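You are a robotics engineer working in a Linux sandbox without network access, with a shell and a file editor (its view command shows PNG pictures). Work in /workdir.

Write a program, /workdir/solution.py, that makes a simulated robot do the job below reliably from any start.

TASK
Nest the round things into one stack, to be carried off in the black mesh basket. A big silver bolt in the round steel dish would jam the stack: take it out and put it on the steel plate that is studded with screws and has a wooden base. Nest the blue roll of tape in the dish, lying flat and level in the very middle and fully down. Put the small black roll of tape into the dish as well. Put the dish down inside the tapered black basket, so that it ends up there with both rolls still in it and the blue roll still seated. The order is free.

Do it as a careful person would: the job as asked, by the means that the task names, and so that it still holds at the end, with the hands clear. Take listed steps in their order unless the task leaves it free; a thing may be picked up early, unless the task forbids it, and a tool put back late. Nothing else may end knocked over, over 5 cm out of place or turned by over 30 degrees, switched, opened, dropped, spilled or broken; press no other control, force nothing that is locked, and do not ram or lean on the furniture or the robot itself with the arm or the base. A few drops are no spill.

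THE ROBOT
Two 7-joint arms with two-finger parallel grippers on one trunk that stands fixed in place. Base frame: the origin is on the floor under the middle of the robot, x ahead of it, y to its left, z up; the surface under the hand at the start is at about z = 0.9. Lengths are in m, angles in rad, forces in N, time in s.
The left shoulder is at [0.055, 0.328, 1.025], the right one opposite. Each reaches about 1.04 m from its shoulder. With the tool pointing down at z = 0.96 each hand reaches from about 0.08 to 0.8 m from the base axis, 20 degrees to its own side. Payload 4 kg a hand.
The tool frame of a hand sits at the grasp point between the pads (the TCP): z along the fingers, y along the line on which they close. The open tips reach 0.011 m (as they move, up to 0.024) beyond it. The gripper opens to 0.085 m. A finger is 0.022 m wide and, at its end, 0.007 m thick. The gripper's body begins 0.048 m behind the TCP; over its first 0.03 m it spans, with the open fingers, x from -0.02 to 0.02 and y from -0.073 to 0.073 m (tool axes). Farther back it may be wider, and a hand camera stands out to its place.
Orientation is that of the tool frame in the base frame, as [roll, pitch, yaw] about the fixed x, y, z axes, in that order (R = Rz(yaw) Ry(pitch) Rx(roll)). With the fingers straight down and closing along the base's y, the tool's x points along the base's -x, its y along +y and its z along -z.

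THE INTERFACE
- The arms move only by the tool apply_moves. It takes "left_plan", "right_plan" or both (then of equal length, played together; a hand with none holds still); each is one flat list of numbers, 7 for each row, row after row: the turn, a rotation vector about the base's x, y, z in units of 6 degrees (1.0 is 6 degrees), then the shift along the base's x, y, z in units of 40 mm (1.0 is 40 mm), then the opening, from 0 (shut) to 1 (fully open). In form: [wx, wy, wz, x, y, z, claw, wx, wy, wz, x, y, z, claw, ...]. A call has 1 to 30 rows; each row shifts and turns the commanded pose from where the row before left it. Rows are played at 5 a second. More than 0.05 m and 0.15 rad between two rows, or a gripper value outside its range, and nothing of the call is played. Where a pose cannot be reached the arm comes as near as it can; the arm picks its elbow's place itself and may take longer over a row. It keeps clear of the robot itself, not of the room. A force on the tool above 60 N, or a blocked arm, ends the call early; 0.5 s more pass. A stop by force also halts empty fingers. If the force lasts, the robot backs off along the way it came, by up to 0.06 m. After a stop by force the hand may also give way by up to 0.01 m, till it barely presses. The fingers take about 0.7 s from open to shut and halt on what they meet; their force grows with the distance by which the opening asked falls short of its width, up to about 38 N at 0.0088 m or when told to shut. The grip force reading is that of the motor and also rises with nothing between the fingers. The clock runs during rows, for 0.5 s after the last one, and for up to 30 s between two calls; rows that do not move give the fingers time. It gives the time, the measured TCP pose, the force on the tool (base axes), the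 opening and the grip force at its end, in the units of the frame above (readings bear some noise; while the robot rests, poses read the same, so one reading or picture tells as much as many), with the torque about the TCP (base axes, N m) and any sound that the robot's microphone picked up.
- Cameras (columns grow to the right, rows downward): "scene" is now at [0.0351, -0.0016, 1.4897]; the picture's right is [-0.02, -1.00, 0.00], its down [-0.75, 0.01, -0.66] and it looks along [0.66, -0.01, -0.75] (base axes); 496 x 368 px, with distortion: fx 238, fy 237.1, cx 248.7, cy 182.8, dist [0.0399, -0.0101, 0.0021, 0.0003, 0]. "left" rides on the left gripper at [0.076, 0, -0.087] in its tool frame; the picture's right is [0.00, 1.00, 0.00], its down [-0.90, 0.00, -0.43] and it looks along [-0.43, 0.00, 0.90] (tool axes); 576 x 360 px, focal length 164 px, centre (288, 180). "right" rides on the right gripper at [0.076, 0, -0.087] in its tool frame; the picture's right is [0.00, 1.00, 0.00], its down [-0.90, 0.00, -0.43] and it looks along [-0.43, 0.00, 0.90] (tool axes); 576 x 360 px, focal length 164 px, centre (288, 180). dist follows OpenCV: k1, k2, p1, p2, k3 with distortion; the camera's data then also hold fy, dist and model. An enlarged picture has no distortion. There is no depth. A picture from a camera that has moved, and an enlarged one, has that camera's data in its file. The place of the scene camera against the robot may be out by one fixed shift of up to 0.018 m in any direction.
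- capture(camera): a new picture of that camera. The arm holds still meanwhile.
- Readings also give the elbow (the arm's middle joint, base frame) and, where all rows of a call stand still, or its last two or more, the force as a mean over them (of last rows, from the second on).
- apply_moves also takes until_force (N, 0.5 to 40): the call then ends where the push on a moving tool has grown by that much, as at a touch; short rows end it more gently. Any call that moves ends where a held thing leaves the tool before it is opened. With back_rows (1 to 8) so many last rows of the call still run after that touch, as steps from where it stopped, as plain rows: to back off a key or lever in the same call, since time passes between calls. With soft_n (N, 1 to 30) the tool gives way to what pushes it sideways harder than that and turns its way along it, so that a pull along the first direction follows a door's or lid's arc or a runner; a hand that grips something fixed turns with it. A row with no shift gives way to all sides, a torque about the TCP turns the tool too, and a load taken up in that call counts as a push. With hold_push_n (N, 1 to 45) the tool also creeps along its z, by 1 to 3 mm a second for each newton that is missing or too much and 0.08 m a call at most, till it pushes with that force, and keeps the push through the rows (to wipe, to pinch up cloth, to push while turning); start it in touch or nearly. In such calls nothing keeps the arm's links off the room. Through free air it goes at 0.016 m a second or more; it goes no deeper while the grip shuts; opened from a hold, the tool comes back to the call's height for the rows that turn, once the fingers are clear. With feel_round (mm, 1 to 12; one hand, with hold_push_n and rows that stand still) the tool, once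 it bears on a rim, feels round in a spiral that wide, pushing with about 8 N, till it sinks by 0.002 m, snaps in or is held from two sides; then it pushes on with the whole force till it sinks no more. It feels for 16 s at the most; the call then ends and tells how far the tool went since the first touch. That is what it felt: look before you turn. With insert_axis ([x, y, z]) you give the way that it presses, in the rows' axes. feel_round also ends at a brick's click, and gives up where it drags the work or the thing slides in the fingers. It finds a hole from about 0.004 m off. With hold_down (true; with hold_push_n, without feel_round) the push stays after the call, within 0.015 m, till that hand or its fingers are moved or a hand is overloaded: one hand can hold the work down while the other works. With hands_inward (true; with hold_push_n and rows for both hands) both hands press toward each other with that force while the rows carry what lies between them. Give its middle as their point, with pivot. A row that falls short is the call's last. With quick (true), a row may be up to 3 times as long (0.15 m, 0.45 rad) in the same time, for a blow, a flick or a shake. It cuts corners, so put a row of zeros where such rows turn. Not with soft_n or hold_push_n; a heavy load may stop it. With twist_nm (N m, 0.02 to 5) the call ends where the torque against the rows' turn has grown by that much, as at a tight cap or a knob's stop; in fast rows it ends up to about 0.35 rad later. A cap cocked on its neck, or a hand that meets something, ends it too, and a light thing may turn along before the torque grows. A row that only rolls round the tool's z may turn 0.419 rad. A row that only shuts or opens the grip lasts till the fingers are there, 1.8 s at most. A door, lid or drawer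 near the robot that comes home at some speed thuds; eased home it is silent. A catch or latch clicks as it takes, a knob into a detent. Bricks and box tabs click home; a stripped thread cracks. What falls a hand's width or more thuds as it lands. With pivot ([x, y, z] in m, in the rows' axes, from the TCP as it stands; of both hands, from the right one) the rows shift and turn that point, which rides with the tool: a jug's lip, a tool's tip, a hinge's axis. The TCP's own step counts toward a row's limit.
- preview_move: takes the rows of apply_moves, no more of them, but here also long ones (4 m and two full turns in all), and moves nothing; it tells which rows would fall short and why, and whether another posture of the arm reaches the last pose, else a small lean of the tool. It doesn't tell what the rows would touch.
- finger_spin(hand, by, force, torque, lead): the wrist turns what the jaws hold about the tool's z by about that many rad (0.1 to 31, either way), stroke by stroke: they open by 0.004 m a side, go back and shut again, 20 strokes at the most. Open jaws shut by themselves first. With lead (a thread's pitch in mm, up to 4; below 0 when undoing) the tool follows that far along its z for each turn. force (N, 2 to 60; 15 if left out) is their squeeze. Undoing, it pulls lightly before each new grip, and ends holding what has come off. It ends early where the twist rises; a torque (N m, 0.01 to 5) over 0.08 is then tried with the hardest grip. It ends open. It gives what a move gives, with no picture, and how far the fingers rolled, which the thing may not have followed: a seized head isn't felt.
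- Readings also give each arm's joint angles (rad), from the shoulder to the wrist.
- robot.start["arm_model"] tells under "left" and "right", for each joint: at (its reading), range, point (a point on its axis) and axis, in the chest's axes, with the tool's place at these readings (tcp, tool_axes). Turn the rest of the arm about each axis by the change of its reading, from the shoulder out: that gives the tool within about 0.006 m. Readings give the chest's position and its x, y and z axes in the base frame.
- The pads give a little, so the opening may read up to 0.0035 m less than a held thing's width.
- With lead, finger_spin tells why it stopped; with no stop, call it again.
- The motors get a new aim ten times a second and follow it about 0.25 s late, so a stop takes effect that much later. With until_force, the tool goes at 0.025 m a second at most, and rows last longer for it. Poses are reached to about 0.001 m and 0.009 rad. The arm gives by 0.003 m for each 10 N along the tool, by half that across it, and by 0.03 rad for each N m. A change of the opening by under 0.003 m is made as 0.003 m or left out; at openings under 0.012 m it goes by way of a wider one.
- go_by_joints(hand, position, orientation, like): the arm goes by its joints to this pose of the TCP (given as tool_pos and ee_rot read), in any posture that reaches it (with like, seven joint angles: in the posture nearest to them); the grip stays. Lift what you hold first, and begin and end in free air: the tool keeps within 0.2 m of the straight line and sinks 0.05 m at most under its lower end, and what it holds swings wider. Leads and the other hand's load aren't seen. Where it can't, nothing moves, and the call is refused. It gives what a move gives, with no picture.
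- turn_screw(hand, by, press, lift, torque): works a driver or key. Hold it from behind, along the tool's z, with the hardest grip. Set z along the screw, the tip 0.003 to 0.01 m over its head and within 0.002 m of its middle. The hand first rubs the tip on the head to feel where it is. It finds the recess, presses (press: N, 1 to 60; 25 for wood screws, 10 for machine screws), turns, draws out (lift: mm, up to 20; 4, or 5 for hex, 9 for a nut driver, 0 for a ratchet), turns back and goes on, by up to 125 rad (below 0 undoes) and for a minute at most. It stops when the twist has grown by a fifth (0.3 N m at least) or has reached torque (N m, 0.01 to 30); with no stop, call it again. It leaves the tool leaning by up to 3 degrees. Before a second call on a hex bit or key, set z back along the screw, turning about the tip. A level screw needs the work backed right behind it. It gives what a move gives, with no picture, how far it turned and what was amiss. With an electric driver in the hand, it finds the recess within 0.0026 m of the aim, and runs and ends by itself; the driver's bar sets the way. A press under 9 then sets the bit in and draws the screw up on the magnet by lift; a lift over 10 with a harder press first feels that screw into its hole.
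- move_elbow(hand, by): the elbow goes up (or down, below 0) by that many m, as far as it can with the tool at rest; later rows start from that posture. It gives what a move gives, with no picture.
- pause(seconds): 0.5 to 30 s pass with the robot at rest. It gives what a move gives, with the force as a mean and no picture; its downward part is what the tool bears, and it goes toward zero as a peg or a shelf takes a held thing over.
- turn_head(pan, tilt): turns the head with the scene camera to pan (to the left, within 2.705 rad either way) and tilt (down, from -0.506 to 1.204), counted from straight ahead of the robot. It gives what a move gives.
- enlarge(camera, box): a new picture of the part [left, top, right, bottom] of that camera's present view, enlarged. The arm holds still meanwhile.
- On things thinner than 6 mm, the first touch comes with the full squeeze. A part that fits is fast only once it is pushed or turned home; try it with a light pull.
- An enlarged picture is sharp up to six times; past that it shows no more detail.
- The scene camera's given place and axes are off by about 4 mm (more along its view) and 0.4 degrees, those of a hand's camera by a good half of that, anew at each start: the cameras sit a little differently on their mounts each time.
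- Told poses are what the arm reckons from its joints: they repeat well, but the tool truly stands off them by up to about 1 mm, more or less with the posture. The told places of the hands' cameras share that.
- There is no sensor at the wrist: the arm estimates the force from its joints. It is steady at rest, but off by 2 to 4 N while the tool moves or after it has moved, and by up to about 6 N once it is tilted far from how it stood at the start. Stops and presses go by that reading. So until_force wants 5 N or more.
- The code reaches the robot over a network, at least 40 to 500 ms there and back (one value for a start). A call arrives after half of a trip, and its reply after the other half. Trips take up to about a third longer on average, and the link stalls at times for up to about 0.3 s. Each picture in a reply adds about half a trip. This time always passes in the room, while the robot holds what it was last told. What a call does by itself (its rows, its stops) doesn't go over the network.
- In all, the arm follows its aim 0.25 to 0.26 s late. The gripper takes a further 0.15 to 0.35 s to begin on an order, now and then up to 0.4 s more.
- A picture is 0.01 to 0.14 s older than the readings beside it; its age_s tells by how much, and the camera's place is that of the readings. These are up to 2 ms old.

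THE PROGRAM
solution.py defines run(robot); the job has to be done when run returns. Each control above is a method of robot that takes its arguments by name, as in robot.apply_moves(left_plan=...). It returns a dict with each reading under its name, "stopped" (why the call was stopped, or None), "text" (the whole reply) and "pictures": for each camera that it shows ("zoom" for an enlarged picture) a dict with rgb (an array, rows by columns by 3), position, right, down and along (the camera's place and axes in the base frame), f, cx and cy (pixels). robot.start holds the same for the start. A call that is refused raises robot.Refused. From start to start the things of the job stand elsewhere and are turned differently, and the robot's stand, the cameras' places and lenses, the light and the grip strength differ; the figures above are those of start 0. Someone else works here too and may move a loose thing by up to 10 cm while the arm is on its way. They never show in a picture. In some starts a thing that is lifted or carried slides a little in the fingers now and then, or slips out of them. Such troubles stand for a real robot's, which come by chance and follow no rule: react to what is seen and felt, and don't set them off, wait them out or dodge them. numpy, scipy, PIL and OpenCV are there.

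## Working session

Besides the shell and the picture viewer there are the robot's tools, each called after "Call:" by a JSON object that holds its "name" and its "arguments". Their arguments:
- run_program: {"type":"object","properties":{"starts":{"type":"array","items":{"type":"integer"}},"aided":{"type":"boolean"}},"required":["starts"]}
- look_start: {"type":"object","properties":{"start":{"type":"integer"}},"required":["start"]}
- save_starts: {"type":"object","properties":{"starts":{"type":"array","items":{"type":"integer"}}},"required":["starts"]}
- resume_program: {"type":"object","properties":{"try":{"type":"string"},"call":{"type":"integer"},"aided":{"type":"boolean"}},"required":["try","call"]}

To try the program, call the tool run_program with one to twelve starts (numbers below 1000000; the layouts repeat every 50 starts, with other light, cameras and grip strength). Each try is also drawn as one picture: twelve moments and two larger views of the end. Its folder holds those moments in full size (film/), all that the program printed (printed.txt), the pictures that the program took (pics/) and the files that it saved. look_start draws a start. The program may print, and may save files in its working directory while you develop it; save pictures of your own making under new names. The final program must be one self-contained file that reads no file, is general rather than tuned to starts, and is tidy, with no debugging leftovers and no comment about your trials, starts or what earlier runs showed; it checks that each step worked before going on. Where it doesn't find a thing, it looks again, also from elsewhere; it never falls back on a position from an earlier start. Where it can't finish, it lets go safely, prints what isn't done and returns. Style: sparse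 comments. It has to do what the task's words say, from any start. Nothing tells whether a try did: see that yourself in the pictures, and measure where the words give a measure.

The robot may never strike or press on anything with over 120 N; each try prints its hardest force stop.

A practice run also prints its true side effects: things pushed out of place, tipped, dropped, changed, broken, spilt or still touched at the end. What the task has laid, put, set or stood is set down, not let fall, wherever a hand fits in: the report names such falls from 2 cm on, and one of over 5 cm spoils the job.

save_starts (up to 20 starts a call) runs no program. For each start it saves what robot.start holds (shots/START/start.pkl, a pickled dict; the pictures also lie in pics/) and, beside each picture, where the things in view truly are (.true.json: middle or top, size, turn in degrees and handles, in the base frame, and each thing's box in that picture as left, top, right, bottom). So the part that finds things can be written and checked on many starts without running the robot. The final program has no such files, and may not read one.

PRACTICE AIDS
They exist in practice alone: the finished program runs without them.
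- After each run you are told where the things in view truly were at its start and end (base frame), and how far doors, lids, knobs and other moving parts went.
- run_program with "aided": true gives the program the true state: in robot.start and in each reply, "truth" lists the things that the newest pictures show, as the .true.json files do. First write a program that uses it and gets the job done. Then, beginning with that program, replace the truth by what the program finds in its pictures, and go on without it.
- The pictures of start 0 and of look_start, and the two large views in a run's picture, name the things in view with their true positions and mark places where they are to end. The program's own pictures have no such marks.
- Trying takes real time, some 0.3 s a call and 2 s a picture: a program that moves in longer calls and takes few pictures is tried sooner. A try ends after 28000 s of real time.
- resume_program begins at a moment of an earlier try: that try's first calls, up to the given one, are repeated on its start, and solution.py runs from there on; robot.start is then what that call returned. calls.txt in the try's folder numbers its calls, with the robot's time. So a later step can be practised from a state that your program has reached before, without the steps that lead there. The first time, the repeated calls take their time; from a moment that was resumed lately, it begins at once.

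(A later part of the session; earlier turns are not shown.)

Call:
{"name": "run_program", "arguments": {"starts": [51,52,53,56,62,63,104,150,158,167], "aided": true}}

```text
start 51: the program ran to its end; ended at 412 s after 189 calls; force stops 0; side effects: none; picture: runs/027_start51/film.png
truly, at the start (base frame, m): ten millimetre bolt middle [0.68, 0.09, 0.923], turned 90.0 degrees; steel test plate middle [0.362, 0.078, 0.916], turned -87.0 degrees; masking tape middle [0.865, 0.221, 0.912], turned -59.0 degrees; steel parts dish middle [0.68, 0.09, 0.921], turned 90.0 degrees; insulating tape middle [0.851, 0.002, 0.909], turned -126.0 degrees; waste paper basket middle [0.673, -0.226, 1.045], turned -175.0 degrees; gauge spindle middle [0.39, 0.409, 0.937], turned to 0.0 degrees (shut 0.0, open 122.0); red peak hand middle [0.384, 0.402, 0.932], turned to 0.0 degrees (shut 0.0, open 124.0); torque gauge middle [0.39, 0.41, 0.915], turned 90.0 degrees; purple case lid middle [0.383, -0.278, 0.909], turned to 190.6 degrees (shut 0.0, open 191.0); extension bar middle [0.323, -0.195, 0.932], turned -90.0 degrees; back cover screw middle [0.322, -0.502, 0.941], turned 90.0 degrees; ratchet collar middle [0.227, -0.308, 0.917], turned to -0.0 degrees (shut -24.0, open 24.0); ratchet screwdriver middle [0.223, -0.369, 0.916], turned -3.0 degrees; magnetic bit holder middle [0.229, -0.261, 0.919], turned to -0.0 degrees (shut 0.0, open 360.0); seven millimetre socket middle [0.348, -0.167, 0.923], turned 79.0 degrees
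truly, at the end (base frame, m): ten millimetre bolt middle [0.363, 0.081, 0.935], turned -87.0 degrees; steel test plate middle [0.362, 0.078, 0.916], turned -87.0 degrees; masking tape middle [0.668, -0.239, 0.93], turned -163.0 degrees; steel parts dish middle [0.667, -0.24, 0.925], turned -23.0 degrees; insulating tape middle [0.67, -0.24, 0.927], turned -130.0 degrees; waste paper basket middle [0.67, -0.235, 1.045], turned -175.0 degrees; box cover plate middle [0.35, -0.55, 0.941], turned 90.0 degrees; die-cast box middle [0.35, -0.55, 0.92], turned 90.0 degrees; gauge spindle middle [0.39, 0.409, 0.937], turned to 0.0 degrees (shut 0.0, open 122.0); red peak hand middle [0.384, 0.402, 0.932], turned to 0.0 degrees (shut 0.0, open 124.0); torque gauge middle [0.39, 0.41, 0.915], turned 90.0 degrees; ratchet screwdriver middle [0.223, -0.369, 0.916], turned -3.0 degrees; purple case lid middle [0.383, -0.278, 0.909], turned to 190.6 degrees (shut 0.0, open 191.0); ratchet collar middle [0.227, -0.308, 0.917], turned to -0.0 degrees (shut -24.0, open 24.0); penetrating oil can middle [0.28, -0.87, 0.981], turned 110.0 degrees; yellow rag middle [0.52, -0.81, 0.903], its own corners [[0.665, -0.915, 0.902], [0.63, -0.678, 0.904], [0.377, -0.707, 0.901], [0.409, -0.951, 0.903]], 95% lying open
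truly, parts that move: gauge spindle turns from 0 (shut) to 122 (open) degrees: 0 at the start, 0 to 0 on the way, 0 at the end; red peak hand turns from 0 (shut) to 124 (open) degrees: 0 at the start, 0 to 0 on the way, 0 at the end; purple case lid turns from 0 (shut) to 191 (open) degrees: 190.6 at the start, 190.6 to 190.6 on the way, 190.6 at the end; ratchet collar turns from -24 (shut) to 24 (open) degrees: -0 at the start, -0 to -0 on the way, -0 at the end; magnetic bit holder turns from 0 (shut) to 360 (open) degrees: -0 at the start, -0 to -0 on the way, -0 at the end; clear bit cover turns from 0 (shut) to 200 (open) degrees: 200 at the start, 200 to 200 on the way, 200 at the end
Setback: the left arm was stopped: stopped in row 13 (left hand): the held thing left the tool; the commanded pose is now the measured one
Setback: the left arm was stopped: stopped in row 4 (left hand): the held thing left the tool; the commanded pose is now the measured one
Done.
  53.1 STOP stopped in row 13 (left hand): the held thing left the tool; the commanded  [0.6812, 0.0975, 1.0363] [0.3661, -0.5492, 1.1207]
 293.4 STOP stopped in row 4 (left hand): the held thing left the tool; the commanded p [0.8022, 0.046, 1.0301] [0.3656, -0.5491, 1.1204]

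start 52: the program ran to its end; ended at 385 s after 169 calls; force stops 0; side effects: none; picture: runs/027_start52/film.png
truly, at the start (base frame, m): ten millimetre bolt middle [0.63, 0.09, 0.923], turned 90.0 degrees; steel test plate middle [0.236, 0.102, 0.916], turned -46.0 degrees; masking tape middle [0.849, 0.221, 0.912], turned 165.0 degrees; steel parts dish middle [0.63, 0.09, 0.921], turned 90.0 degrees; insulating tape middle [0.868, 0.002, 0.909], turned 52.0 degrees; waste paper basket middle [0.627, -0.345, 1.045], turned 166.0 degrees; gauge spindle middle [0.34, 0.409, 0.937], turned to 0.0 degrees (shut 0.0, open 122.0); red peak hand middle [0.334, 0.402, 0.932], turned to 0.0 degrees (shut 0.0, open 124.0); torque gauge middle [0.34, 0.41, 0.915], turned 90.0 degrees; purple case lid middle [0.333, -0.278, 0.909], turned to 190.6 degrees (shut 0.0, open 191.0); extension bar middle [0.273, -0.195, 0.932], turned -90.0 degrees; back cover screw middle [0.272, -0.502, 0.941], turned 90.0 degrees; ribbed cross-head bit middle [0.38, -0.161, 0.925], turned 90.0 degrees; screwdriver set case middle [0.335, -0.176, 0.919], turned 90.0 degrees; bar clip middle [0.247, -0.188, 0.932], slid to -0.0 (shut 0.0, open 0.002); seven millimetre socket middle [0.298, -0.167, 0.923], turned 79.0 degrees
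truly, at the end (base frame, m): ten millimetre bolt middle [0.24, 0.098, 0.939], turned 131.0 degrees; steel test plate middle [0.236, 0.102, 0.916], turned -46.0 degrees; masking tape middle [0.622, -0.352, 0.93], turned 60.0 degrees; steel parts dish middle [0.622, -0.353, 0.925], turned -33.0 degrees; insulating tape middle [0.623, -0.35, 0.927], turned 29.0 degrees; waste paper basket middle [0.625, -0.349, 1.045], turned 166.0 degrees; front cover screw middle [0.328, -0.598, 0.941], turned 90.0 degrees; box cover plate middle [0.3, -0.55, 0.941], turned 90.0 degrees; die-cast box middle [0.3, -0.55, 0.92], turned 90.0 degrees; gauge spindle middle [0.34, 0.409, 0.937], turned to 0.0 degrees (shut 0.0, open 122.0); red peak hand middle [0.334, 0.402, 0.932], turned to 0.0 degrees (shut 0.0, open 124.0); sheared bolt head middle [0.47, 0.515, 0.905], turned 105.0 degrees; torque gauge middle [0.34, 0.41, 0.915], turned 90.0 degrees; ten millimetre nut middle [0.55, 0.515, 0.904], turned 90.0 degrees; ten millimetre washer middle [0.58, 0.565, 0.901], turned 115.0 degrees; ratchet screwdriver middle [0.173, -0.369, 0.916], turned -3.0 degrees
truly, parts that move: gauge spindle turns from 0 (shut) to 122 (open) degrees: 0 at the start, 0 to 0 on the way, 0 at the end; red peak hand turns from 0 (shut) to 124 (open) degrees: 0 at the start, 0 to 0 on the way, 0 at the end; purple case lid turns from 0 (shut) to 191 (open) degrees: 190.6 at the start, 190.6 to 190.6 on the way, 190.6 at the end; bar clip slides from 0 (shut) to 2 (open) mm: -0 at the start, -0 to -0 on the way, -0 at the end; clear bit cover turns from 0 (shut) to 200 (open) degrees: 200 at the start, 200 to 200 on the way, 200 at the end; ratchet collar turns from -24 (shut) to 24 (open) degrees: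 -0 at the start, -0 to -0 on the way, -0 at the end; magnetic bit holder turns from 0 (shut) to 360 (open) degrees: -0 at the start, -0 to -0 on the way, -0 at the end
Done.

start 53: the program ran to its end; ended at 425 s after 160 calls; force stops 0; side effects: none; picture: runs/027_start53/film.png
truly, at the start (base frame, m): ten millimetre bolt middle [0.63, 0.09, 0.923], turned 90.0 degrees; steel test plate middle [0.287, 0.099, 0.916], turned 83.0 degrees; masking tape middle [0.822, 0.303, 0.912], turned -85.0 degrees; steel parts dish middle [0.63, 0.09, 0.921], turned 90.0 degrees; insulating tape middle [0.835, 0.078, 0.909], turned 15.0 degrees; waste paper basket middle [0.616, -0.271, 1.045], turned -99.0 degrees; gauge spindle middle [0.34, 0.409, 0.937], turned to 0.0 degrees (shut 0.0, open 122.0); red peak hand middle [0.334, 0.402, 0.932], turned to 0.0 degrees (shut 0.0, open 124.0); torque gauge middle [0.34, 0.41, 0.915], turned 90.0 degrees; purple case lid middle [0.333, -0.278, 0.909], turned to 190.6 degrees (shut 0.0, open 191.0); extension bar middle [0.273, -0.195, 0.932], turned -90.0 degrees; back cover screw middle [0.272, -0.502, 0.941], turned 90.0 degrees; ribbed cross-head bit middle [0.38, -0.161, 0.925], turned 90.0 degrees; screwdriver set case middle [0.335, -0.176, 0.919], turned 90.0 degrees; seven millimetre socket middle [0.298, -0.167, 0.923], turned 79.0 degrees; hex socket screw middle [0.32, 0.14, 0.928], turned 83.0 degrees
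truly, at the end (base frame, m): ten millimetre bolt middle [0.285, 0.093, 0.939], turned 81.0 degrees; steel test plate middle [0.287, 0.099, 0.916], turned 83.0 degrees; masking tape middle [0.609, -0.28, 0.93], turned 147.0 degrees; steel parts dish middle [0.61, -0.279, 0.925], turned -40.0 degrees; insulating tape middle [0.61, -0.28, 0.927], turned -25.0 degrees; waste paper basket middle [0.615, -0.275, 1.045], turned -99.0 degrees; box cover plate middle [0.3, -0.55, 0.941], turned 90.0 degrees; die-cast box middle [0.3, -0.55, 0.92], turned 90.0 degrees; gauge spindle middle [0.34, 0.409, 0.937], turned to 0.0 degrees (shut 0.0, open 122.0); red peak hand middle [0.334, 0.402, 0.932], turned to 0.0 degrees (shut 0.0, open 124.0); sheared bolt head middle [0.47, 0.515, 0.905], turned 105.0 degrees; torque gauge middle [0.34, 0.41, 0.915], turned 90.0 degrees; ten millimetre nut middle [0.55, 0.515, 0.904], turned 90.0 degrees; ten millimetre washer middle [0.58, 0.565, 0.901], turned 115.0 degrees; ratchet screwdriver middle [0.173, -0.369, 0.916], turned -3.0 degrees; purple case lid middle [0.333, -0.278, 0.909], turned to 190.6 degrees (shut 0.0, open 191.0)
truly, parts that move: gauge spindle turns from 0 (shut) to 122 (open) degrees: 0 at the start, 0 to 0 on the way, 0 at the end; red peak hand turns from 0 (shut) to 124 (open) degrees: 0 at the start, 0 to 0 on the way, 0 at the end; purple case lid turns from 0 (shut) to 191 (open) degrees: 190.6 at the start, 190.6 to 190.6 on the way, 190.6 at the end; clear bit cover turns from 0 (shut) to 200 (open) degrees: 200 at the start, 200 to 200 on the way, 200 at the end; ratchet collar turns from -24 (shut) to 24 (open) degrees: -0 at the start, -0 to -0 on the way, -0 at the end; magnetic bit holder turns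 from 0 (shut) to 360 (open) degrees: -0 at the start, -0 to -0 on the way, -0 at the end
Done.

start 56: the program ran to its end; ended at 447 s after 171 calls; force stops 0; side effects: none; picture: runs/027_start56/film.png
truly, at the start (base frame, m): ten millimetre bolt middle [0.63, 0.09, 0.923], turned 90.0 degrees; steel test plate middle [0.272, 0.132, 0.916], turned 176.0 degrees; masking tape middle [0.651, 0.292, 0.912], turned -43.0 degrees; steel parts dish middle [0.63, 0.09, 0.921], turned 90.0 degrees; insulating tape middle [0.816, -0.076, 0.909], turned -106.0 degrees; waste paper basket middle [0.637, -0.283, 1.045], turned -79.0 degrees; gauge spindle middle [0.34, 0.409, 0.937], turned to 0.0 degrees (shut 0.0, open 122.0); red peak hand middle [0.334, 0.402, 0.932], turned to 0.0 degrees (shut 0.0, open 124.0); torque gauge middle [0.34, 0.41, 0.915], turned 90.0 degrees; purple case lid middle [0.333, -0.278, 0.909], turned to 190.6 degrees (shut 0.0, open 191.0); shaft clip middle [0.298, -0.206, 0.925], slid to -0.0 (shut 0.0, open 0.002); extension bar middle [0.273, -0.195, 0.932], turned -90.0 degrees; back cover screw middle [0.272, -0.502, 0.941], turned 90.0 degrees; ribbed cross-head bit middle [0.38, -0.161, 0.925], turned 90.0 degrees; cross-head screw middle [0.349, 0.155, 0.928], turned 176.0 degrees; ribbed cross-head screw middle [0.319, 0.157, 0.928], turned 176.0 degrees
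truly, at the end (base frame, m): ten millimetre bolt middle [0.277, 0.13, 0.939], turned 173.0 degrees; steel test plate middle [0.272, 0.132, 0.916], turned 176.0 degrees; masking tape middle [0.634, -0.292, 0.93], turned -139.0 degrees; steel parts dish middle [0.634, -0.292, 0.925], turned -27.0 degrees; insulating tape middle [0.635, -0.293, 0.927], turned -122.0 degrees; waste paper basket middle [0.636, -0.291, 1.045], turned -79.0 degrees; front cover screw middle [0.328, -0.598, 0.941], turned 90.0 degrees; box cover plate middle [0.3, -0.55, 0.941], turned 90.0 degrees; die-cast box middle [0.3, -0.55, 0.92], turned 90.0 degrees; gauge spindle middle [0.34, 0.409, 0.937], turned to 0.0 degrees (shut 0.0, open 122.0); sheared bolt head middle [0.47, 0.515, 0.905], turned 105.0 degrees; red peak hand middle [0.334, 0.402, 0.932], turned to 0.0 degrees (shut 0.0, open 124.0); torque gauge middle [0.34, 0.41, 0.915], turned 90.0 degrees; ten millimetre nut middle [0.55, 0.515, 0.904], turned 90.0 degrees; ten millimetre washer middle [0.58, 0.565, 0.901], turned 115.0 degrees; ratchet screwdriver middle [0.173, -0.369, 0.916], turned -3.0 degrees
truly, parts that move: gauge spindle turns from 0 (shut) to 122 (open) degrees: 0 at the start, 0 to 0 on the way, 0 at the end; red peak hand turns from 0 (shut) to 124 (open) degrees: 0 at the start, 0 to 0 on the way, 0 at the end; purple case lid turns from 0 (shut) to 191 (open) degrees: 190.6 at the start, 190.6 to 190.6 on the way, 190.6 at the end; shaft clip slides from 0 (shut) to 2 (open) mm: -0 at the start, -0 to -0 on the way, -0 at the end; bar clip slides from 0 (shut) to 2 (open) mm: -0 at the start, -0 to -0 on the way, -0 at the end; clear bit cover turns from 0 (shut) to 200 (open) degrees: 200 at the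 start, 200 to 200 on the way, 200 at the end; ratchet collar turns from -24 (shut) to 24 (open) degrees: -0 at the start, -0 to -0 on the way, -0 at the end; magnetic bit holder turns from 0 (shut) to 360 (open) degrees: -0 at the start, -0 to -0 on the way, -0 at the end
Setback: the black roll is not in the left hand's view
Done.

start 62: the program ran to its end; ended at 401 s after 160 calls; force stops 0; side effects: none; picture: runs/027_start62/film.png
truly, at the start (base frame, m): ten millimetre bolt middle [0.63, 0.04, 0.923], turned 90.0 degrees; steel test plate middle [0.198, -0.003, 0.916], turned -90.0 degrees; masking tape middle [0.8, 0.236, 0.912], turned -8.0 degrees; steel parts dish middle [0.63, 0.04, 0.921], turned 90.0 degrees; insulating tape middle [0.811, -0.167, 0.909], turned 166.0 degrees; waste paper basket middle [0.616, -0.32, 1.045], turned 173.0 degrees; gauge spindle middle [0.34, 0.359, 0.937], turned to 0.0 degrees (shut 0.0, open 122.0); red peak hand middle [0.334, 0.352, 0.932], turned to 0.0 degrees (shut 0.0, open 124.0); torque gauge middle [0.34, 0.36, 0.915], turned 90.0 degrees; purple case lid middle [0.333, -0.328, 0.909], turned to 190.6 degrees (shut 0.0, open 191.0); extension bar middle [0.273, -0.245, 0.932], turned -90.0 degrees; screwdriver set case middle [0.335, -0.226, 0.919], turned 90.0 degrees; seven millimetre socket middle [0.298, -0.217, 0.923], turned 79.0 degrees; hex bit middle [0.426, -0.189, 0.925], turned 90.0 degrees; eight millimetre socket middle [0.298, -0.201, 0.923], turned 116.0 degrees; six millimetre socket middle [0.272, -0.217, 0.923], turned 92.0 degrees
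truly, at the end (base frame, m): ten millimetre bolt middle [0.198, -0.008, 0.939], turned 87.0 degrees; steel test plate middle [0.198, -0.003, 0.916], turned -90.0 degrees; masking tape middle [0.608, -0.327, 0.93], turned -124.0 degrees; steel parts dish middle [0.608, -0.326, 0.925], turned -30.0 degrees; insulating tape middle [0.608, -0.327, 0.927], turned -166.0 degrees; waste paper basket middle [0.613, -0.325, 1.045], turned 173.0 degrees; box cover plate middle [0.3, -0.6, 0.941], turned 90.0 degrees; front cover screw middle [0.328, -0.648, 0.941], turned 90.0 degrees; die-cast box middle [0.3, -0.6, 0.92], turned 90.0 degrees; sheared bolt head middle [0.47, 0.465, 0.905], turned 105.0 degrees; gauge spindle middle [0.34, 0.359, 0.937], turned to 0.0 degrees (shut 0.0, open 122.0); red peak hand middle [0.334, 0.352, 0.932], turned to 0.0 degrees (shut 0.0, open 124.0); torque gauge middle [0.34, 0.36, 0.915], turned 90.0 degrees; ten millimetre nut middle [0.55, 0.465, 0.904], turned 90.0 degrees; ten millimetre washer middle [0.58, 0.515, 0.901], turned 115.0 degrees; purple case lid middle [0.333, -0.328, 0.909], turned to 190.6 degrees (shut 0.0, open 191.0)
truly, parts that move: gauge spindle turns from 0 (shut) to 122 (open) degrees: 0 at the start, 0 to 0 on the way, 0 at the end; red peak hand turns from 0 (shut) to 124 (open) degrees: 0 at the start, 0 to 0 on the way, 0 at the end; purple case lid turns from 0 (shut) to 191 (open) degrees: 190.6 at the start, 190.6 to 190.6 on the way, 190.6 at the end; ratchet collar turns from -24 (shut) to 24 (open) degrees: -0 at the start, -0 to -0 on the way, -0 at the end; clear bit cover turns from 0 (shut) to 200 (open) degrees: 200 at the start, 200 to 200 on the way, 200 at the end; clear socket cover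 turns from 0 (shut) to 199 (open) degrees: 199 at the start, 199 to 199 on the way, 199 at the end; magnetic bit holder turns from 0 (shut) to 360 (open) degrees: -0 at the start, -0 to -0 on the way, -0 at the end
Setback: the right arm was stopped: stopped in row 9 (right hand): the held thing left the tool; the commanded pose is now the measured one
Done.
 309.3 STOP stopped in row 9 (right hand): the held thing left the tool; the commanded  [0.3769, 0.5476, 1.1202] [0.7031, -0.0951, 0.9768]

start 63: the program ran to its end; ended at 341 s after 157 calls; force stops 0; side effects: none; picture: runs/027_start63/film.png
truly, at the start (base frame, m): ten millimetre bolt middle [0.68, 0.04, 0.923], turned 90.0 degrees; steel test plate middle [0.351, 0.162, 0.916], turned 7.0 degrees; masking tape middle [0.841, 0.254, 0.912], turned -101.0 degrees; steel parts dish middle [0.68, 0.04, 0.921], turned 90.0 degrees; insulating tape middle [0.838, -0.03, 0.909], turned 80.0 degrees; waste paper basket middle [0.695, -0.341, 1.045], turned -178.0 degrees; gauge spindle middle [0.39, 0.359, 0.937], turned to 0.0 degrees (shut 0.0, open 122.0); red peak hand middle [0.384, 0.352, 0.932], turned to 0.0 degrees (shut 0.0, open 124.0); torque gauge middle [0.39, 0.36, 0.915], turned 90.0 degrees; purple case lid middle [0.383, -0.328, 0.909], turned to 190.6 degrees (shut 0.0, open 191.0); extension bar middle [0.323, -0.245, 0.932], turned -90.0 degrees; seven millimetre socket middle [0.348, -0.217, 0.923], turned 79.0 degrees; six millimetre socket middle [0.322, -0.217, 0.923], turned 92.0 degrees; big hex bolt middle [0.407, 0.196, 0.928], turned 7.0 degrees; screwdriver set case middle [0.385, -0.226, 0.919], turned 90.0 degrees; eight millimetre socket middle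 [0.348, -0.201, 0.923], turned 116.0 degrees
truly, at the end (base frame, m): ten millimetre bolt middle [0.353, 0.163, 0.939], turned -175.0 degrees; steel test plate middle [0.351, 0.162, 0.916], turned 8.0 degrees; masking tape middle [0.691, -0.346, 0.93], turned 161.0 degrees; steel parts dish middle [0.691, -0.345, 0.925], turned -36.0 degrees; insulating tape middle [0.691, -0.345, 0.927], turned 57.0 degrees; waste paper basket middle [0.694, -0.344, 1.045], turned -178.0 degrees; box cover plate middle [0.35, -0.6, 0.941], turned 90.0 degrees; front cover screw middle [0.378, -0.648, 0.941], turned 90.0 degrees; die-cast box middle [0.35, -0.6, 0.92], turned 90.0 degrees; gauge spindle middle [0.39, 0.359, 0.937], turned to 0.0 degrees (shut 0.0, open 122.0); red peak hand middle [0.384, 0.352, 0.932], turned to 0.0 degrees (shut 0.0, open 124.0); torque gauge middle [0.39, 0.36, 0.915], turned 90.0 degrees; ratchet screwdriver middle [0.223, -0.419, 0.916], turned -3.0 degrees; purple case lid middle [0.383, -0.328, 0.909], turned to 190.6 degrees (shut 0.0, open 191.0); ratchet collar middle [0.227, -0.358, 0.917], turned to -0.0 degrees (shut -24.0, open 24.0); ten millimetre nut middle [0.6, 0.465, 0.904], turned 90.0 degrees
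truly, parts that move: gauge spindle turns from 0 (shut) to 122 (open) degrees: 0 at the start, 0 to 0 on the way, 0 at the end; red peak hand turns from 0 (shut) to 124 (open) degrees: 0 at the start, 0 to 0 on the way, 0 at the end; purple case lid turns from 0 (shut) to 191 (open) degrees: 190.6 at the start, 190.6 to 190.6 on the way, 190.6 at the end; magnetic bit holder turns from 0 (shut) to 360 (open) degrees: -0 at the start, -0 to -0 on the way, -0 at the end; ratchet collar turns from -24 (shut) to 24 (open) degrees: -0 at the start, -0 to -0 on the way, -0 at the end; clear bit cover turns from 0 (shut) to 200 (open) degrees: 200 at the start, 200 to 200 on the way, 200 at the end
Done.

start 104: the program ran to its end; ended at 362 s after 165 calls; force stops 0; side effects: none; picture: runs/027_start104/film.png
truly, at the start (base frame, m): ten millimetre bolt middle [0.63, 0.04, 0.923], turned 90.0 degrees; steel test plate middle [0.246, 0.051, 0.916], turned 8.0 degrees; masking tape middle [0.778, 0.292, 0.912], turned 102.0 degrees; steel parts dish middle [0.63, 0.04, 0.921], turned 90.0 degrees; insulating tape middle [0.772, 0.113, 0.909], turned -67.0 degrees; waste paper basket middle [0.63, -0.25, 1.045], turned 90.0 degrees; gauge spindle middle [0.34, 0.359, 0.937], turned to 0.0 degrees (shut 0.0, open 122.0); red peak hand middle [0.334, 0.352, 0.932], turned to 0.0 degrees (shut 0.0, open 124.0); torque gauge middle [0.34, 0.36, 0.915], turned 90.0 degrees; purple case lid middle [0.333, -0.328, 0.909], turned to 190.6 degrees (shut 0.0, open 191.0); extension bar middle [0.273, -0.245, 0.932], turned -90.0 degrees; screwdriver set case middle [0.335, -0.226, 0.919], turned 90.0 degrees; seven millimetre socket middle [0.298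, -0.217, 0.923], turned 79.0 degrees; hex bit middle [0.426, -0.189, 0.925], turned 90.0 degrees; eight millimetre socket middle [0.298, -0.201, 0.923], turned 116.0 degrees; six millimetre socket middle [0.272, -0.217, 0.923], turned 92.0 degrees
truly, at the end (base frame, m): ten millimetre bolt middle [0.25, 0.053, 0.939], turned -176.0 degrees; steel test plate middle [0.246, 0.051, 0.916], turned 8.0 degrees; masking tape middle [0.567, -0.24, 0.93], turned -8.0 degrees; steel parts dish middle [0.567, -0.241, 0.925], turned -20.0 degrees; insulating tape middle [0.569, -0.239, 0.927], turned -72.0 degrees; waste paper basket middle [0.571, -0.24, 1.045], turned 89.0 degrees; box cover plate middle [0.3, -0.6, 0.941], turned 90.0 degrees; front cover screw middle [0.328, -0.648, 0.941], turned 90.0 degrees; die-cast box middle [0.3, -0.6, 0.92], turned 90.0 degrees; sheared bolt head middle [0.47, 0.465, 0.905], turned 105.0 degrees; gauge spindle middle [0.34, 0.359, 0.937], turned to 0.0 degrees (shut 0.0, open 122.0); red peak hand middle [0.334, 0.352, 0.932], turned to 0.0 degrees (shut 0.0, open 124.0); torque gauge middle [0.34, 0.36, 0.915], turned 90.0 degrees; ten millimetre nut middle [0.55, 0.465, 0.904], turned 90.0 degrees; purple case lid middle [0.333, -0.328, 0.909], turned to 190.6 degrees (shut 0.0, open 191.0); ten millimetre washer middle [0.58, 0.515, 0.901], turned 115.0 degrees
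truly, parts that move: gauge spindle turns from 0 (shut) to 122 (open) degrees: 0 at the start, 0 to 0 on the way, 0 at the end; red peak hand turns from 0 (shut) to 124 (open) degrees: 0 at the start, 0 to 0 on the way, 0 at the end; purple case lid turns from 0 (shut) to 191 (open) degrees: 190.6 at the start, 190.6 to 190.6 on the way, 190.6 at the end; ratchet collar turns from -24 (shut) to 24 (open) degrees: -0 at the start, -0 to -0 on the way, -0 at the end; clear bit cover turns from 0 (shut) to 200 (open) degrees: 200 at the start, 200 to 200 on the way, 200 at the end; magnetic bit holder turns from 0 (shut) to 360 (open) degrees: -0 at the start, -0 to -0 on the way, -0 at the end
Done.

start 150: the program ran to its end; ended at 462 s after 219 calls; force stops 0; side effects: none; picture: runs/027_start150/film.png
truly, at the start (base frame, m): ten millimetre bolt middle [0.63, 0.14, 0.923], turned 90.0 degrees; steel test plate middle [0.261, 0.236, 0.916], turned 74.0 degrees; masking tape middle [0.775, 0.204, 0.912], turned 178.0 degrees; steel parts dish middle [0.63, 0.14, 0.921], turned 90.0 degrees; insulating tape middle [0.781, -0.004, 0.909], turned 37.0 degrees; waste paper basket middle [0.634, -0.221, 1.045], turned -13.0 degrees; hex socket screw middle [0.3, 0.272, 0.928], turned 74.0 degrees; gauge spindle middle [0.34, 0.459, 0.937], turned to 0.0 degrees (shut 0.0, open 122.0); red peak hand middle [0.334, 0.452, 0.932], turned to 0.0 degrees (shut 0.0, open 124.0); star screw middle [0.292, 0.243, 0.928], turned 74.0 degrees; big hex bolt middle [0.252, 0.301, 0.928], turned 74.0 degrees; back cover screw middle [0.272, -0.452, 0.941], turned 90.0 degrees; purple case lid middle [0.333, -0.228, 0.909], turned to 190.6 degrees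 (shut 0.0, open 191.0); torque gauge middle [0.34, 0.46, 0.915], turned 90.0 degrees; slotted screw middle [0.284, 0.214, 0.928], turned 74.0 degrees; middle hex bolt middle [0.236, 0.243, 0.928], turned 74.0 degrees
truly, at the end (base frame, m): ten millimetre bolt middle [0.259, 0.23, 0.939], turned 73.0 degrees; steel test plate middle [0.261, 0.236, 0.916], turned 74.0 degrees; masking tape middle [0.621, -0.23, 0.93], turned -176.0 degrees; steel parts dish middle [0.621, -0.231, 0.925], turned -20.0 degrees; insulating tape middle [0.621, -0.23, 0.927], turned -8.0 degrees; waste paper basket middle [0.631, -0.231, 1.045], turned -13.0 degrees; box cover plate middle [0.3, -0.5, 0.941], turned 90.0 degrees; gauge spindle middle [0.34, 0.459, 0.937], turned to 0.0 degrees (shut 0.0, open 122.0); red peak hand middle [0.334, 0.452, 0.932], turned to 0.0 degrees (shut 0.0, open 124.0); die-cast box middle [0.3, -0.5, 0.92], turned 90.0 degrees; torque gauge middle [0.34, 0.46, 0.915], turned 90.0 degrees; sheared bolt head middle [0.47, 0.565, 0.905], turned 105.0 degrees; ten millimetre nut middle [0.55, 0.565, 0.904], turned 90.0 degrees; lid middle [0.23, -0.82, 1.053], turned 110.0 degrees; ten millimetre washer middle [0.58, 0.615, 0.901], turned 115.0 degrees; yellow rag middle [0.47, -0.76, 0.903], its own corners [[0.615, -0.865, 0.902], [0.58, -0.628, 0.904], [0.327, -0.657, 0.901], [0.359, -0.901, 0.903]], 95% lying open
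truly, parts that move: gauge spindle turns from 0 (shut) to 122 (open) degrees: 0 at the start, 0 to 0 on the way, 0 at the end; red peak hand turns from 0 (shut) to 124 (open) degrees: 0 at the start, 0 to 0 on the way, 0 at the end; purple case lid turns from 0 (shut) to 191 (open) degrees: 190.6 at the start, 190.6 to 190.6 on the way, 190.6 at the end; shaft clip slides from 0 (shut) to 2 (open) mm: -0 at the start, -0 to -0 on the way, -0 at the end; clear bit cover turns from 0 (shut) to 200 (open) degrees: 200 at the start, 200 to 200 on the way, 200 at the end
Setback: the right arm was stopped: stopped in row 8 (right hand): the held thing left the tool; the commanded pose is now the measured one
Setback: the right arm was stopped: stopped in row 7 (right hand): the held thing left the tool; the commanded pose is now the measured one
Setback: the right arm was stopped: stopped in row 4 (right hand): the held thing left the tool; the commanded pose is now the measured one
Done.
 105.0 STOP stopped in row 8 (right hand): the held thing left the tool; the commanded  [0.3678, 0.5457, 1.1203] [0.5492, 0.1397, 1.0081]
 350.4 STOP stopped in row 7 (right hand): the held thing left the tool; the commanded  [0.3667, 0.5463, 1.1204] [0.5876, 0.0252, 1.1453]
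 387.3 STOP stopped in row 4 (right hand): the held thing left the tool; the commanded  [0.3667, 0.5464, 1.1203] [0.6209, 0.0251, 1.0695]

start 158: the program ran to its end; ended at 658 s after 277 calls; force stops 0; side effects: none; picture: runs/027_start158/film.png
truly, at the start (base frame, m): ten millimetre bolt middle [0.63, 0.09, 0.923], turned 90.0 degrees; steel test plate middle [0.23, 0.037, 0.916], turned 86.0 degrees; masking tape middle [0.67, 0.334, 0.912], turned -113.0 degrees; steel parts dish middle [0.63, 0.09, 0.921], turned 90.0 degrees; insulating tape middle [0.86, 0.165, 0.909], turned 35.0 degrees; waste paper basket middle [0.63, -0.2, 1.045], turned 90.0 degrees; gauge spindle middle [0.34, 0.409, 0.937], turned to 0.0 degrees (shut 0.0, open 122.0); red peak hand middle [0.334, 0.402, 0.932], turned to 0.0 degrees (shut 0.0, open 124.0); torque gauge middle [0.34, 0.41, 0.915], turned 90.0 degrees; purple case lid middle [0.333, -0.278, 0.909], turned to 190.6 degrees (shut 0.0, open 191.0); extension bar middle [0.273, -0.195, 0.932], turned -90.0 degrees; back cover screw middle [0.272, -0.502, 0.941], turned 90.0 degrees; ribbed cross-head bit middle [0.38, -0.161, 0.925], turned 90.0 degrees; screwdriver set case middle [0.335, -0.176, 0.919], turned 90.0 degrees; seven millimetre socket middle [0.298, -0.167, 0.923], turned 79.0 degrees; cross-head bit middle [0.357, -0.139, 0.925], turned 90.0 degrees
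truly, at the end (base frame, m): ten millimetre bolt middle [0.231, 0.031, 0.937], turned 81.0 degrees; steel test plate middle [0.23, 0.037, 0.916], turned 86.0 degrees; masking tape middle [0.627, -0.208, 0.93], turned 145.0 degrees; steel parts dish middle [0.626, -0.207, 0.925], turned -18.0 degrees; insulating tape middle [0.627, -0.207, 0.927], turned -28.0 degrees; waste paper basket middle [0.628, -0.205, 1.045], turned 90.0 degrees; box cover plate middle [0.3, -0.55, 0.941], turned 90.0 degrees; die-cast box middle [0.3, -0.55, 0.92], turned 90.0 degrees; gauge spindle middle [0.34, 0.409, 0.937], turned to 0.0 degrees (shut 0.0, open 122.0); red peak hand middle [0.334, 0.402, 0.932], turned to 0.0 degrees (shut 0.0, open 124.0); sheared bolt head middle [0.47, 0.515, 0.905], turned 105.0 degrees; torque gauge middle [0.34, 0.41, 0.915], turned 90.0 degrees; ten millimetre nut middle [0.55, 0.515, 0.904], turned 90.0 degrees; ten millimetre washer middle [0.58, 0.565, 0.901], turned 115.0 degrees; ratchet screwdriver middle [0.173, -0.369, 0.916], turned -3.0 degrees; purple case lid middle [0.333, -0.278, 0.909], turned to 190.6 degrees (shut 0.0, open 191.0)
truly, parts that move: gauge spindle turns from 0 (shut) to 122 (open) degrees: 0 at the start, 0 to 0 on the way, 0 at the end; red peak hand turns from 0 (shut) to 124 (open) degrees: 0 at the start, 0 to 0 on the way, 0 at the end; purple case lid turns from 0 (shut) to 191 (open) degrees: 190.6 at the start, 190.6 to 190.6 on the way, 190.6 at the end; clear bit cover turns from 0 (shut) to 200 (open) degrees: 200 at the start, 200 to 200 on the way, 200 at the end; ratchet collar turns from -24 (shut) to 24 (open) degrees: -0 at the start, -0 to -0 on the way, -0 at the end; magnetic bit holder turns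 from 0 (shut) to 360 (open) degrees: -0 at the start, -0 to -0 on the way, -0 at the end
Setback: the left arm was stopped: stopped in row 8 (left hand): the held thing left the tool; the commanded pose is now the measured one
Setback: the right arm was stopped: stopped in row 7 (right hand): the held thing left the tool; the commanded pose is now the measured one
Setback: the right arm was stopped: stopped in row 6 (right hand): the held thing left the tool; the commanded pose is now the measured one
Setback: the right arm was stopped: stopped in row 4 (right hand): the held thing left the tool; the commanded pose is now the measured one
Setback: the left arm was stopped: stopped in row 7 (left hand): the held thing left the tool; the commanded pose is now the measured one
Setback: the right arm was stopped: stopped in row 7 (right hand): the held thing left the tool; the commanded pose is now the measured one
Setback: the left arm was stopped: stopped in row 7 (left hand): the held thing left the tool; the commanded pose is now the measured one
Done.
  56.5 STOP stopped in row 8 (left hand): the held thing left the tool; the commanded p [0.6298, 0.0939, 1.0073] [0.3659, -0.5456, 1.1212]
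 151.0 STOP stopped in row 7 (right hand): the held thing left the tool; the commanded  [0.3659, 0.5465, 1.12] [0.5588, 0.0418, 1.2034]
 190.2 STOP stopped in row 6 (right hand): the held thing left the tool; the commanded  [0.366, 0.5464, 1.12] [0.5294, 0.0383, 1.1749]
 226.8 STOP stopped in row 4 (right hand): the held thing left the tool; the commanded  [0.3659, 0.5464, 1.12] [0.5209, 0.0448, 1.1151]
 342.6 STOP stopped in row 7 (left hand): the held thing left the tool; the commanded p [0.6478, 0.2311, 1.0225] [0.3667, -0.5445, 1.1197]
 424.2 STOP stopped in row 7 (right hand): the held thing left the tool; the commanded  [0.3666, 0.5462, 1.1208] [0.5679, 0.0497, 1.1895]
 527.8 STOP stopped in row 7 (left hand): the held thing left the tool; the commanded p [0.6618, 0.1764, 1.1185] [0.3657, -0.5456, 1.1205]

start 167: the program ran to its end; ended at 697 s after 420 calls; force stops 0; side effects: none; picture: runs/027_start167/film.png
truly, at the start (base frame, m): ten millimetre bolt middle [0.63, 0.14, 0.923], turned 90.0 degrees; steel test plate middle [0.388, 0.261, 0.916], turned -84.0 degrees; masking tape middle [0.814, 0.405, 0.912], turned -160.0 degrees; steel parts dish middle [0.63, 0.14, 0.921], turned 90.0 degrees; insulating tape middle [0.81, 0.064, 0.909], turned 103.0 degrees; waste paper basket middle [0.63, -0.15, 1.045], turned 90.0 degrees; gauge spindle middle [0.34, 0.459, 0.937], turned to 0.0 degrees (shut 0.0, open 122.0); red peak hand middle [0.334, 0.452, 0.932], turned to 0.0 degrees (shut 0.0, open 124.0); back cover screw middle [0.272, -0.452, 0.941], turned 90.0 degrees; big hex bolt middle [0.42, 0.204, 0.928], turned -84.0 degrees; purple case lid middle [0.333, -0.228, 0.909], turned to 190.6 degrees (shut 0.0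, open 191.0); torque gauge middle [0.34, 0.46, 0.915], turned 90.0 degrees; box cover plate middle [0.3, -0.5, 0.941], turned 90.0 degrees; die-cast box middle [0.3, -0.5, 0.92], turned 90.0 degrees; shaft clip middle [0.298, -0.156, 0.925], slid to -0.0 (shut 0.0, open 0.002); front cover screw middle [0.328, -0.548, 0.941], turned 90.0 degrees
truly, at the end (base frame, m): ten millimetre bolt middle [0.39, 0.254, 0.939], turned 94.0 degrees; steel test plate middle [0.388, 0.261, 0.916], turned -84.0 degrees; masking tape middle [0.627, -0.161, 0.93], turned 71.0 degrees; steel parts dish middle [0.627, -0.161, 0.925], turned -17.0 degrees; insulating tape middle [0.627, -0.161, 0.927], turned 125.0 degrees; waste paper basket middle [0.629, -0.161, 1.045], turned 90.0 degrees; box cover plate middle [0.3, -0.5, 0.941], turned 90.0 degrees; gauge spindle middle [0.34, 0.459, 0.937], turned to 0.0 degrees (shut 0.0, open 122.0); red peak hand middle [0.334, 0.452, 0.932], turned to 0.0 degrees (shut 0.0, open 124.0); die-cast box middle [0.3, -0.5, 0.92], turned 90.0 degrees; torque gauge middle [0.34, 0.46, 0.915], turned 90.0 degrees; sheared bolt head middle [0.47, 0.565, 0.905], turned 105.0 degrees; ten millimetre nut middle [0.55, 0.565, 0.904], turned 90.0 degrees; cross-head screw middle [0.353, 0.333, 0.928], turned -84.0 degrees; small hex bolt middle [0.408, 0.323, 0.927], turned -84.0 degrees; ribbed cross-head screw middle [0.356, 0.303, 0.928], turned -84.0 degrees
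truly, parts that move: gauge spindle turns from 0 (shut) to 122 (open) degrees: 0 at the start, 0 to 0 on the way, 0 at the end; red peak hand turns from 0 (shut) to 124 (open) degrees: 0 at the start, 0 to 0 on the way, 0 at the end; purple case lid turns from 0 (shut) to 191 (open) degrees: 190.6 at the start, 190.6 to 190.6 on the way, 190.6 at the end; shaft clip slides from 0 (shut) to 2 (open) mm: -0 at the start, -0 to -0 on the way, -0 at the end; clear bit cover turns from 0 (shut) to 200 (open) degrees: 200 at the start, 200 to 200 on the way, 200 at the end; ratchet collar turns from -24 (shut) to 24 (open) degrees: -0 at the start, -0 to -0 on the way, -0 at the end
Setback: there is no way for the right arm
Setback: there is no way for the right arm
Setback: there is no way for the left arm
Setback: the left arm can't get there
Setback: there is no way for the right arm
Setback: there is no way for the left arm
Setback: there is no way for the left arm
Setback: there is no way for the right arm
Done.
```

```bash
cd /workdir && grep -vE "basket S|plate S|check_hold" runs/027_start167/trace.txt | cut -c1-120 | awk '!/None None/ || NR%12==0' | head -70; echo; grep -E "bolt|feel" runs/027_start51/trace.txt | cut -c1-120 | sed -n 1,16p; grep bolt runs/027_start51/trace.txt | tail -2 | cut -c1-120
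```

```text
  10.0 find 0 fingers S [ 0.     -0.0009 -0.0027] 0.59
  20.0 find 1 fingers S [ 0.0017  0.0005 -0.0033] 0.6
  27.1 find 4 basket H [ 0.6316 -0.1497  0.9   ] 0.48 | err [1.6 0.3 0. ] 0
  40.1 find 14 basket H [ 0.631  -0.1499  0.9   ] 0.5 | err [1.  0.1 0. ] 0
  65.9 PRINT Setback: there is no way for the right arm
  74.9 find 31 basket H [ 0.6311 -0.1498  0.9   ] 0.5 | err [1.1 0.2 0. ] 0
  74.9 find 32 dish H None None | err [0.63, 0.14, 0.921] 0
  99.6 PRINT Setback: there is no way for the right arm
 108.4 find 48 basket H [ 0.6308 -0.1501  0.9   ] 0.5 | err [ 0.8 -0.1  0. ] 0
 133.1 PRINT Setback: there is no way for the left arm
 145.3 find 65 basket H [ 0.6314 -0.15    0.9   ] 0.5 | err [ 1.4 -0.   0. ] 0
 145.3 find 66 dish H [ 0.6365 -0.1488  0.9869] 0.31 | err [   6.5 -288.8   86.9] 0
 145.3 PRINT Setback: the left arm can't get there
 158.0 find 72 basket H [ 0.6309 -0.1499  0.9   ] 0.49 | err [0.9 0.1 0. ] 0
 170.0 find 76 basket H [ 0.6311 -0.1497  0.9   ] 0.5 | err [1.1 0.3 0. ] 0
 171.9 find 78 basket H [ 0.6309 -0.15    0.9   ] 0.5 | err [0.9 0.  0. ] 0
 194.1 find 86 dish H None None | err [0.63, 0.14, 0.921] 0
 201.2 PRINT Setback: there is no way for the right arm
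 209.4 find 93 basket H [ 0.6311 -0.1498  0.9   ] 0.5 | err [1.1 0.2 0. ] 0
 209.4 find 94 dish H [ 0.6361 -0.1476  0.9866] 0.29 | err [   6.1 -287.6   86.6] 0
 221.2 find 97 basket H [ 0.6309 -0.1501  0.9   ] 0.5 | err [ 0.9 -0.1  0. ] 0
 221.2 find 104 bolt H None None | err [0.63, 0.14, 0.923] 0
 225.4 find 107 basket H [ 0.6304 -0.1499  0.9   ] 0.51 | err [0.4 0.1 0. ] 0
 225.4 find 116 bolt H None None | err [0.63, 0.14, 0.923] 0
 233.6 PRINT Setback: there is no way for the left arm
 240.3 find 122 basket H [ 0.6311 -0.1499  0.9   ] 0.5 | err [1.1 0.1 0. ] 0
 252.2 find 126 basket H [ 0.6309 -0.1503  0.9   ] 0.5 | err [ 0.9 -0.3  0. ] 0
 254.3 find 128 basket H [ 0.6311 -0.1501  0.9   ] 0.5 | err [ 1.1 -0.1  0. ] 0
 254.3 find 129 dish H [ 0.6362 -0.1488  0.9868] 0.31 | err [   6.2 -288.8   86.8] 0
 266.2 find 132 basket H [ 0.6312 -0.15    0.9   ] 0.5 | err [1.2 0.  0. ] 0
 266.2 find 136 bolt H None None | err [0.63, 0.14, 0.923] 0
 270.4 find 142 basket H [ 0.6315 -0.1496  0.9   ] 0.5 | err [1.5 0.4 0. ] 0
 270.4 find 148 bolt H None None | err [0.63, 0.14, 0.923] 0
 278.6 PRINT Setback: there is no way for the left arm
 285.3 find 157 basket H [ 0.6311 -0.15    0.9   ] 0.5 | err [ 1.1 -0.   0. ] 0
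 297.2 find 161 basket H [ 0.631  -0.1501  0.9   ] 0.5 | err [ 1.  -0.1  0. ] 0
 299.1 find 163 basket H [ 0.6316 -0.1497  0.9   ] 0.49 | err [1.6 0.3 0. ] 0
 318.0 find 170 dish H None None | err [0.63, 0.14, 0.921] 0
 328.7 PRINT Setback: there is no way for the right arm
 336.9 find 178 basket H [ 0.6312 -0.1501  0.9   ] 0.51 | err [ 1.2 -0.1  0. ] 0
 342.9 find 180 dish S [0.6284 0.1337 0.9   ] 0.23 | err [-1.6 -6.3  0. ] 0
 349.1 find 184 basket H [ 0.6308 -0.15    0.9   ] 0.5 | err [ 0.8 -0.   0. ] 0
 349.1 find 189 bolt H None None | err [0.63, 0.14, 0.923] 0
 361.9 find 194 bolt H [0.6304 0.1467 0.914 ] 0.58 | err [0.4 6.7 0. ] 0
 367.9 stand_off left az 0 tilt 0 o 0.030 price -1.23
 367.9 find 195 bolt H [0.6323 0.1494 0.914 ] 0.74 | err [2.3 9.4 0. ] 0
 370.8 find 196 bolt H [0.6326 0.15   0.914 ] 0.66 | err [ 2.6 10.   0. ] 0
 373.7 feel left short -0.0001 F [ 0.   1.2 -0.3] o 0.03
 375.2 pinch bolt o 0.0096 21.5
 381.9 stand_off left az 0 tilt 0 o 0.010 price -1.23
 381.9 find 197 plate H [0.3897 0.2634 0.9   ] 0.62 | err [1.7 2.4 0. ] 0
 384.2 stand_off left az 0 tilt 0 o 0.010 price -1.23
 384.2 find 198 plate H [0.3895 0.2634 0.9   ] 0.61 | err [1.5 2.4 0. ] 0
 389.8 feel left short 0.0012 F [ 0.1 -1.1  1.2] o 0.0096
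 395.6 find 199 bolt H [0.3919 0.2626 0.93  ] 0.65 | err [1.9 8.6 0. ] 0
 402.0 find 202 dish S [0.6284 0.1338 0.9   ] 0.23 | err [-1.6 -6.2  0. ] 0
 413.1 stand_off right az 7 tilt 18 o 0.028 price -1.38
 413.1 find 204 dish H [0.6302 0.1416 0.903 ] 0.51 | err [0.2 1.6 3. ] 0
 417.4 find 205 dish H [0.6299 0.1416 0.9022] 0.45 | err [-0.1  1.6  2.2] 0
 420.2 feel right short -0.0006 F [-0.2 -2.   3.3] o 0.0281
 422.0 pinch dish o 0.0041 18.7
 431.2 find 206 basket H [ 0.6306 -0.1502  0.9   ] 0.18 | err [ 0.6 -0.2  0. ] 0
 443.7 feel right short 0.0089 F [-2.4 -4.1 12.9] o 0.0144
 458.9 find 207 basket H [ 0.6311 -0.1607  0.9   ] 0.43 | err [2.1 0.3 0. ] 0
 458.9 find 208 dish H [ 0.628  -0.1646  0.9064] 0.52 | err [ 2.  -0.6  2.4] 0
 464.9 find 211 blue S [0.8    0.3895 0.9   ] 0.8 | err [-14.  -15.5   0.5] 0
 464.9 nest_grasps -0.046 tilt 3 az -20
 472.0 stand_off left az 16 tilt 15 o 0.044 price -1.16
 472.0 find 213 blue H [0.8147 0.4088 0.9033] 0.81 | err [0.7 3.8 3.8] 0
 474.5 stand_off left az 16 tilt 18 o 0.044 price -1.13

  43.0 find 14 bolt H [0.6802 0.0968 0.914 ] 0.7 | err [0.2 6.8 0. ] 0
  45.6 find 15 bolt H [0.6802 0.0962 0.914 ] 0.64 | err [0.2 6.2 0. ] 0
  48.5 feel left short 0.0000 F [-0.3 -0.7  1.2] o 0.0299
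  50.3 pinch bolt o 0.0097 32.2
  70.8 find 25 bolt H [0.683  0.0904 0.914 ] 0.72 | err [3.  1.4 4. ] 172
  75.3 find 26 bolt H [0.6824 0.09   0.914 ] 0.65 | err [2.4 1.  4. ] 172
  79.7 find 27 bolt H [0.6822 0.0893 0.914 ] 0.62 | err [2.2 0.3 4. ] 172
  82.7 feel left short -0.0005 F [ 0.1 -1.4  0.1] o 0.0299
  84.4 pinch bolt o 0.0097 31.7
  99.6 feel left short 0.0020 F [ 0.2 -1.   3.7] o 0.0097
 104.8 find 30 bolt H [0.3645 0.0788 0.93  ] 0.63 | err [ 1.5 -2.2  4. ] 172
 128.4 feel right short -0.0003 F [-0.7 -0.4  2. ] o 0.0281
 151.7 feel right short 0.0093 F [-0.9 -1.2 14.9] o 0.0136
 186.1 feel left short 0.0002 F [-1.9  0.3  0.1] o 0.0444
 203.4 feel left short 0.0026 F [-2.3 -1.6  3.6] o 0.0189
 230.4 feel right short 0.0000 F [0.8 0.7 0.4] o 0.038
 104.8 find 30 bolt H [0.3645 0.0788 0.93  ] 0.63 | err [ 1.5 -2.2  4. ] 172
 407.1 find 79 bolt H [0.3644 0.0789 0.93  ] 0.69 | err [ 1.4 -2.1  4. ] 172
```

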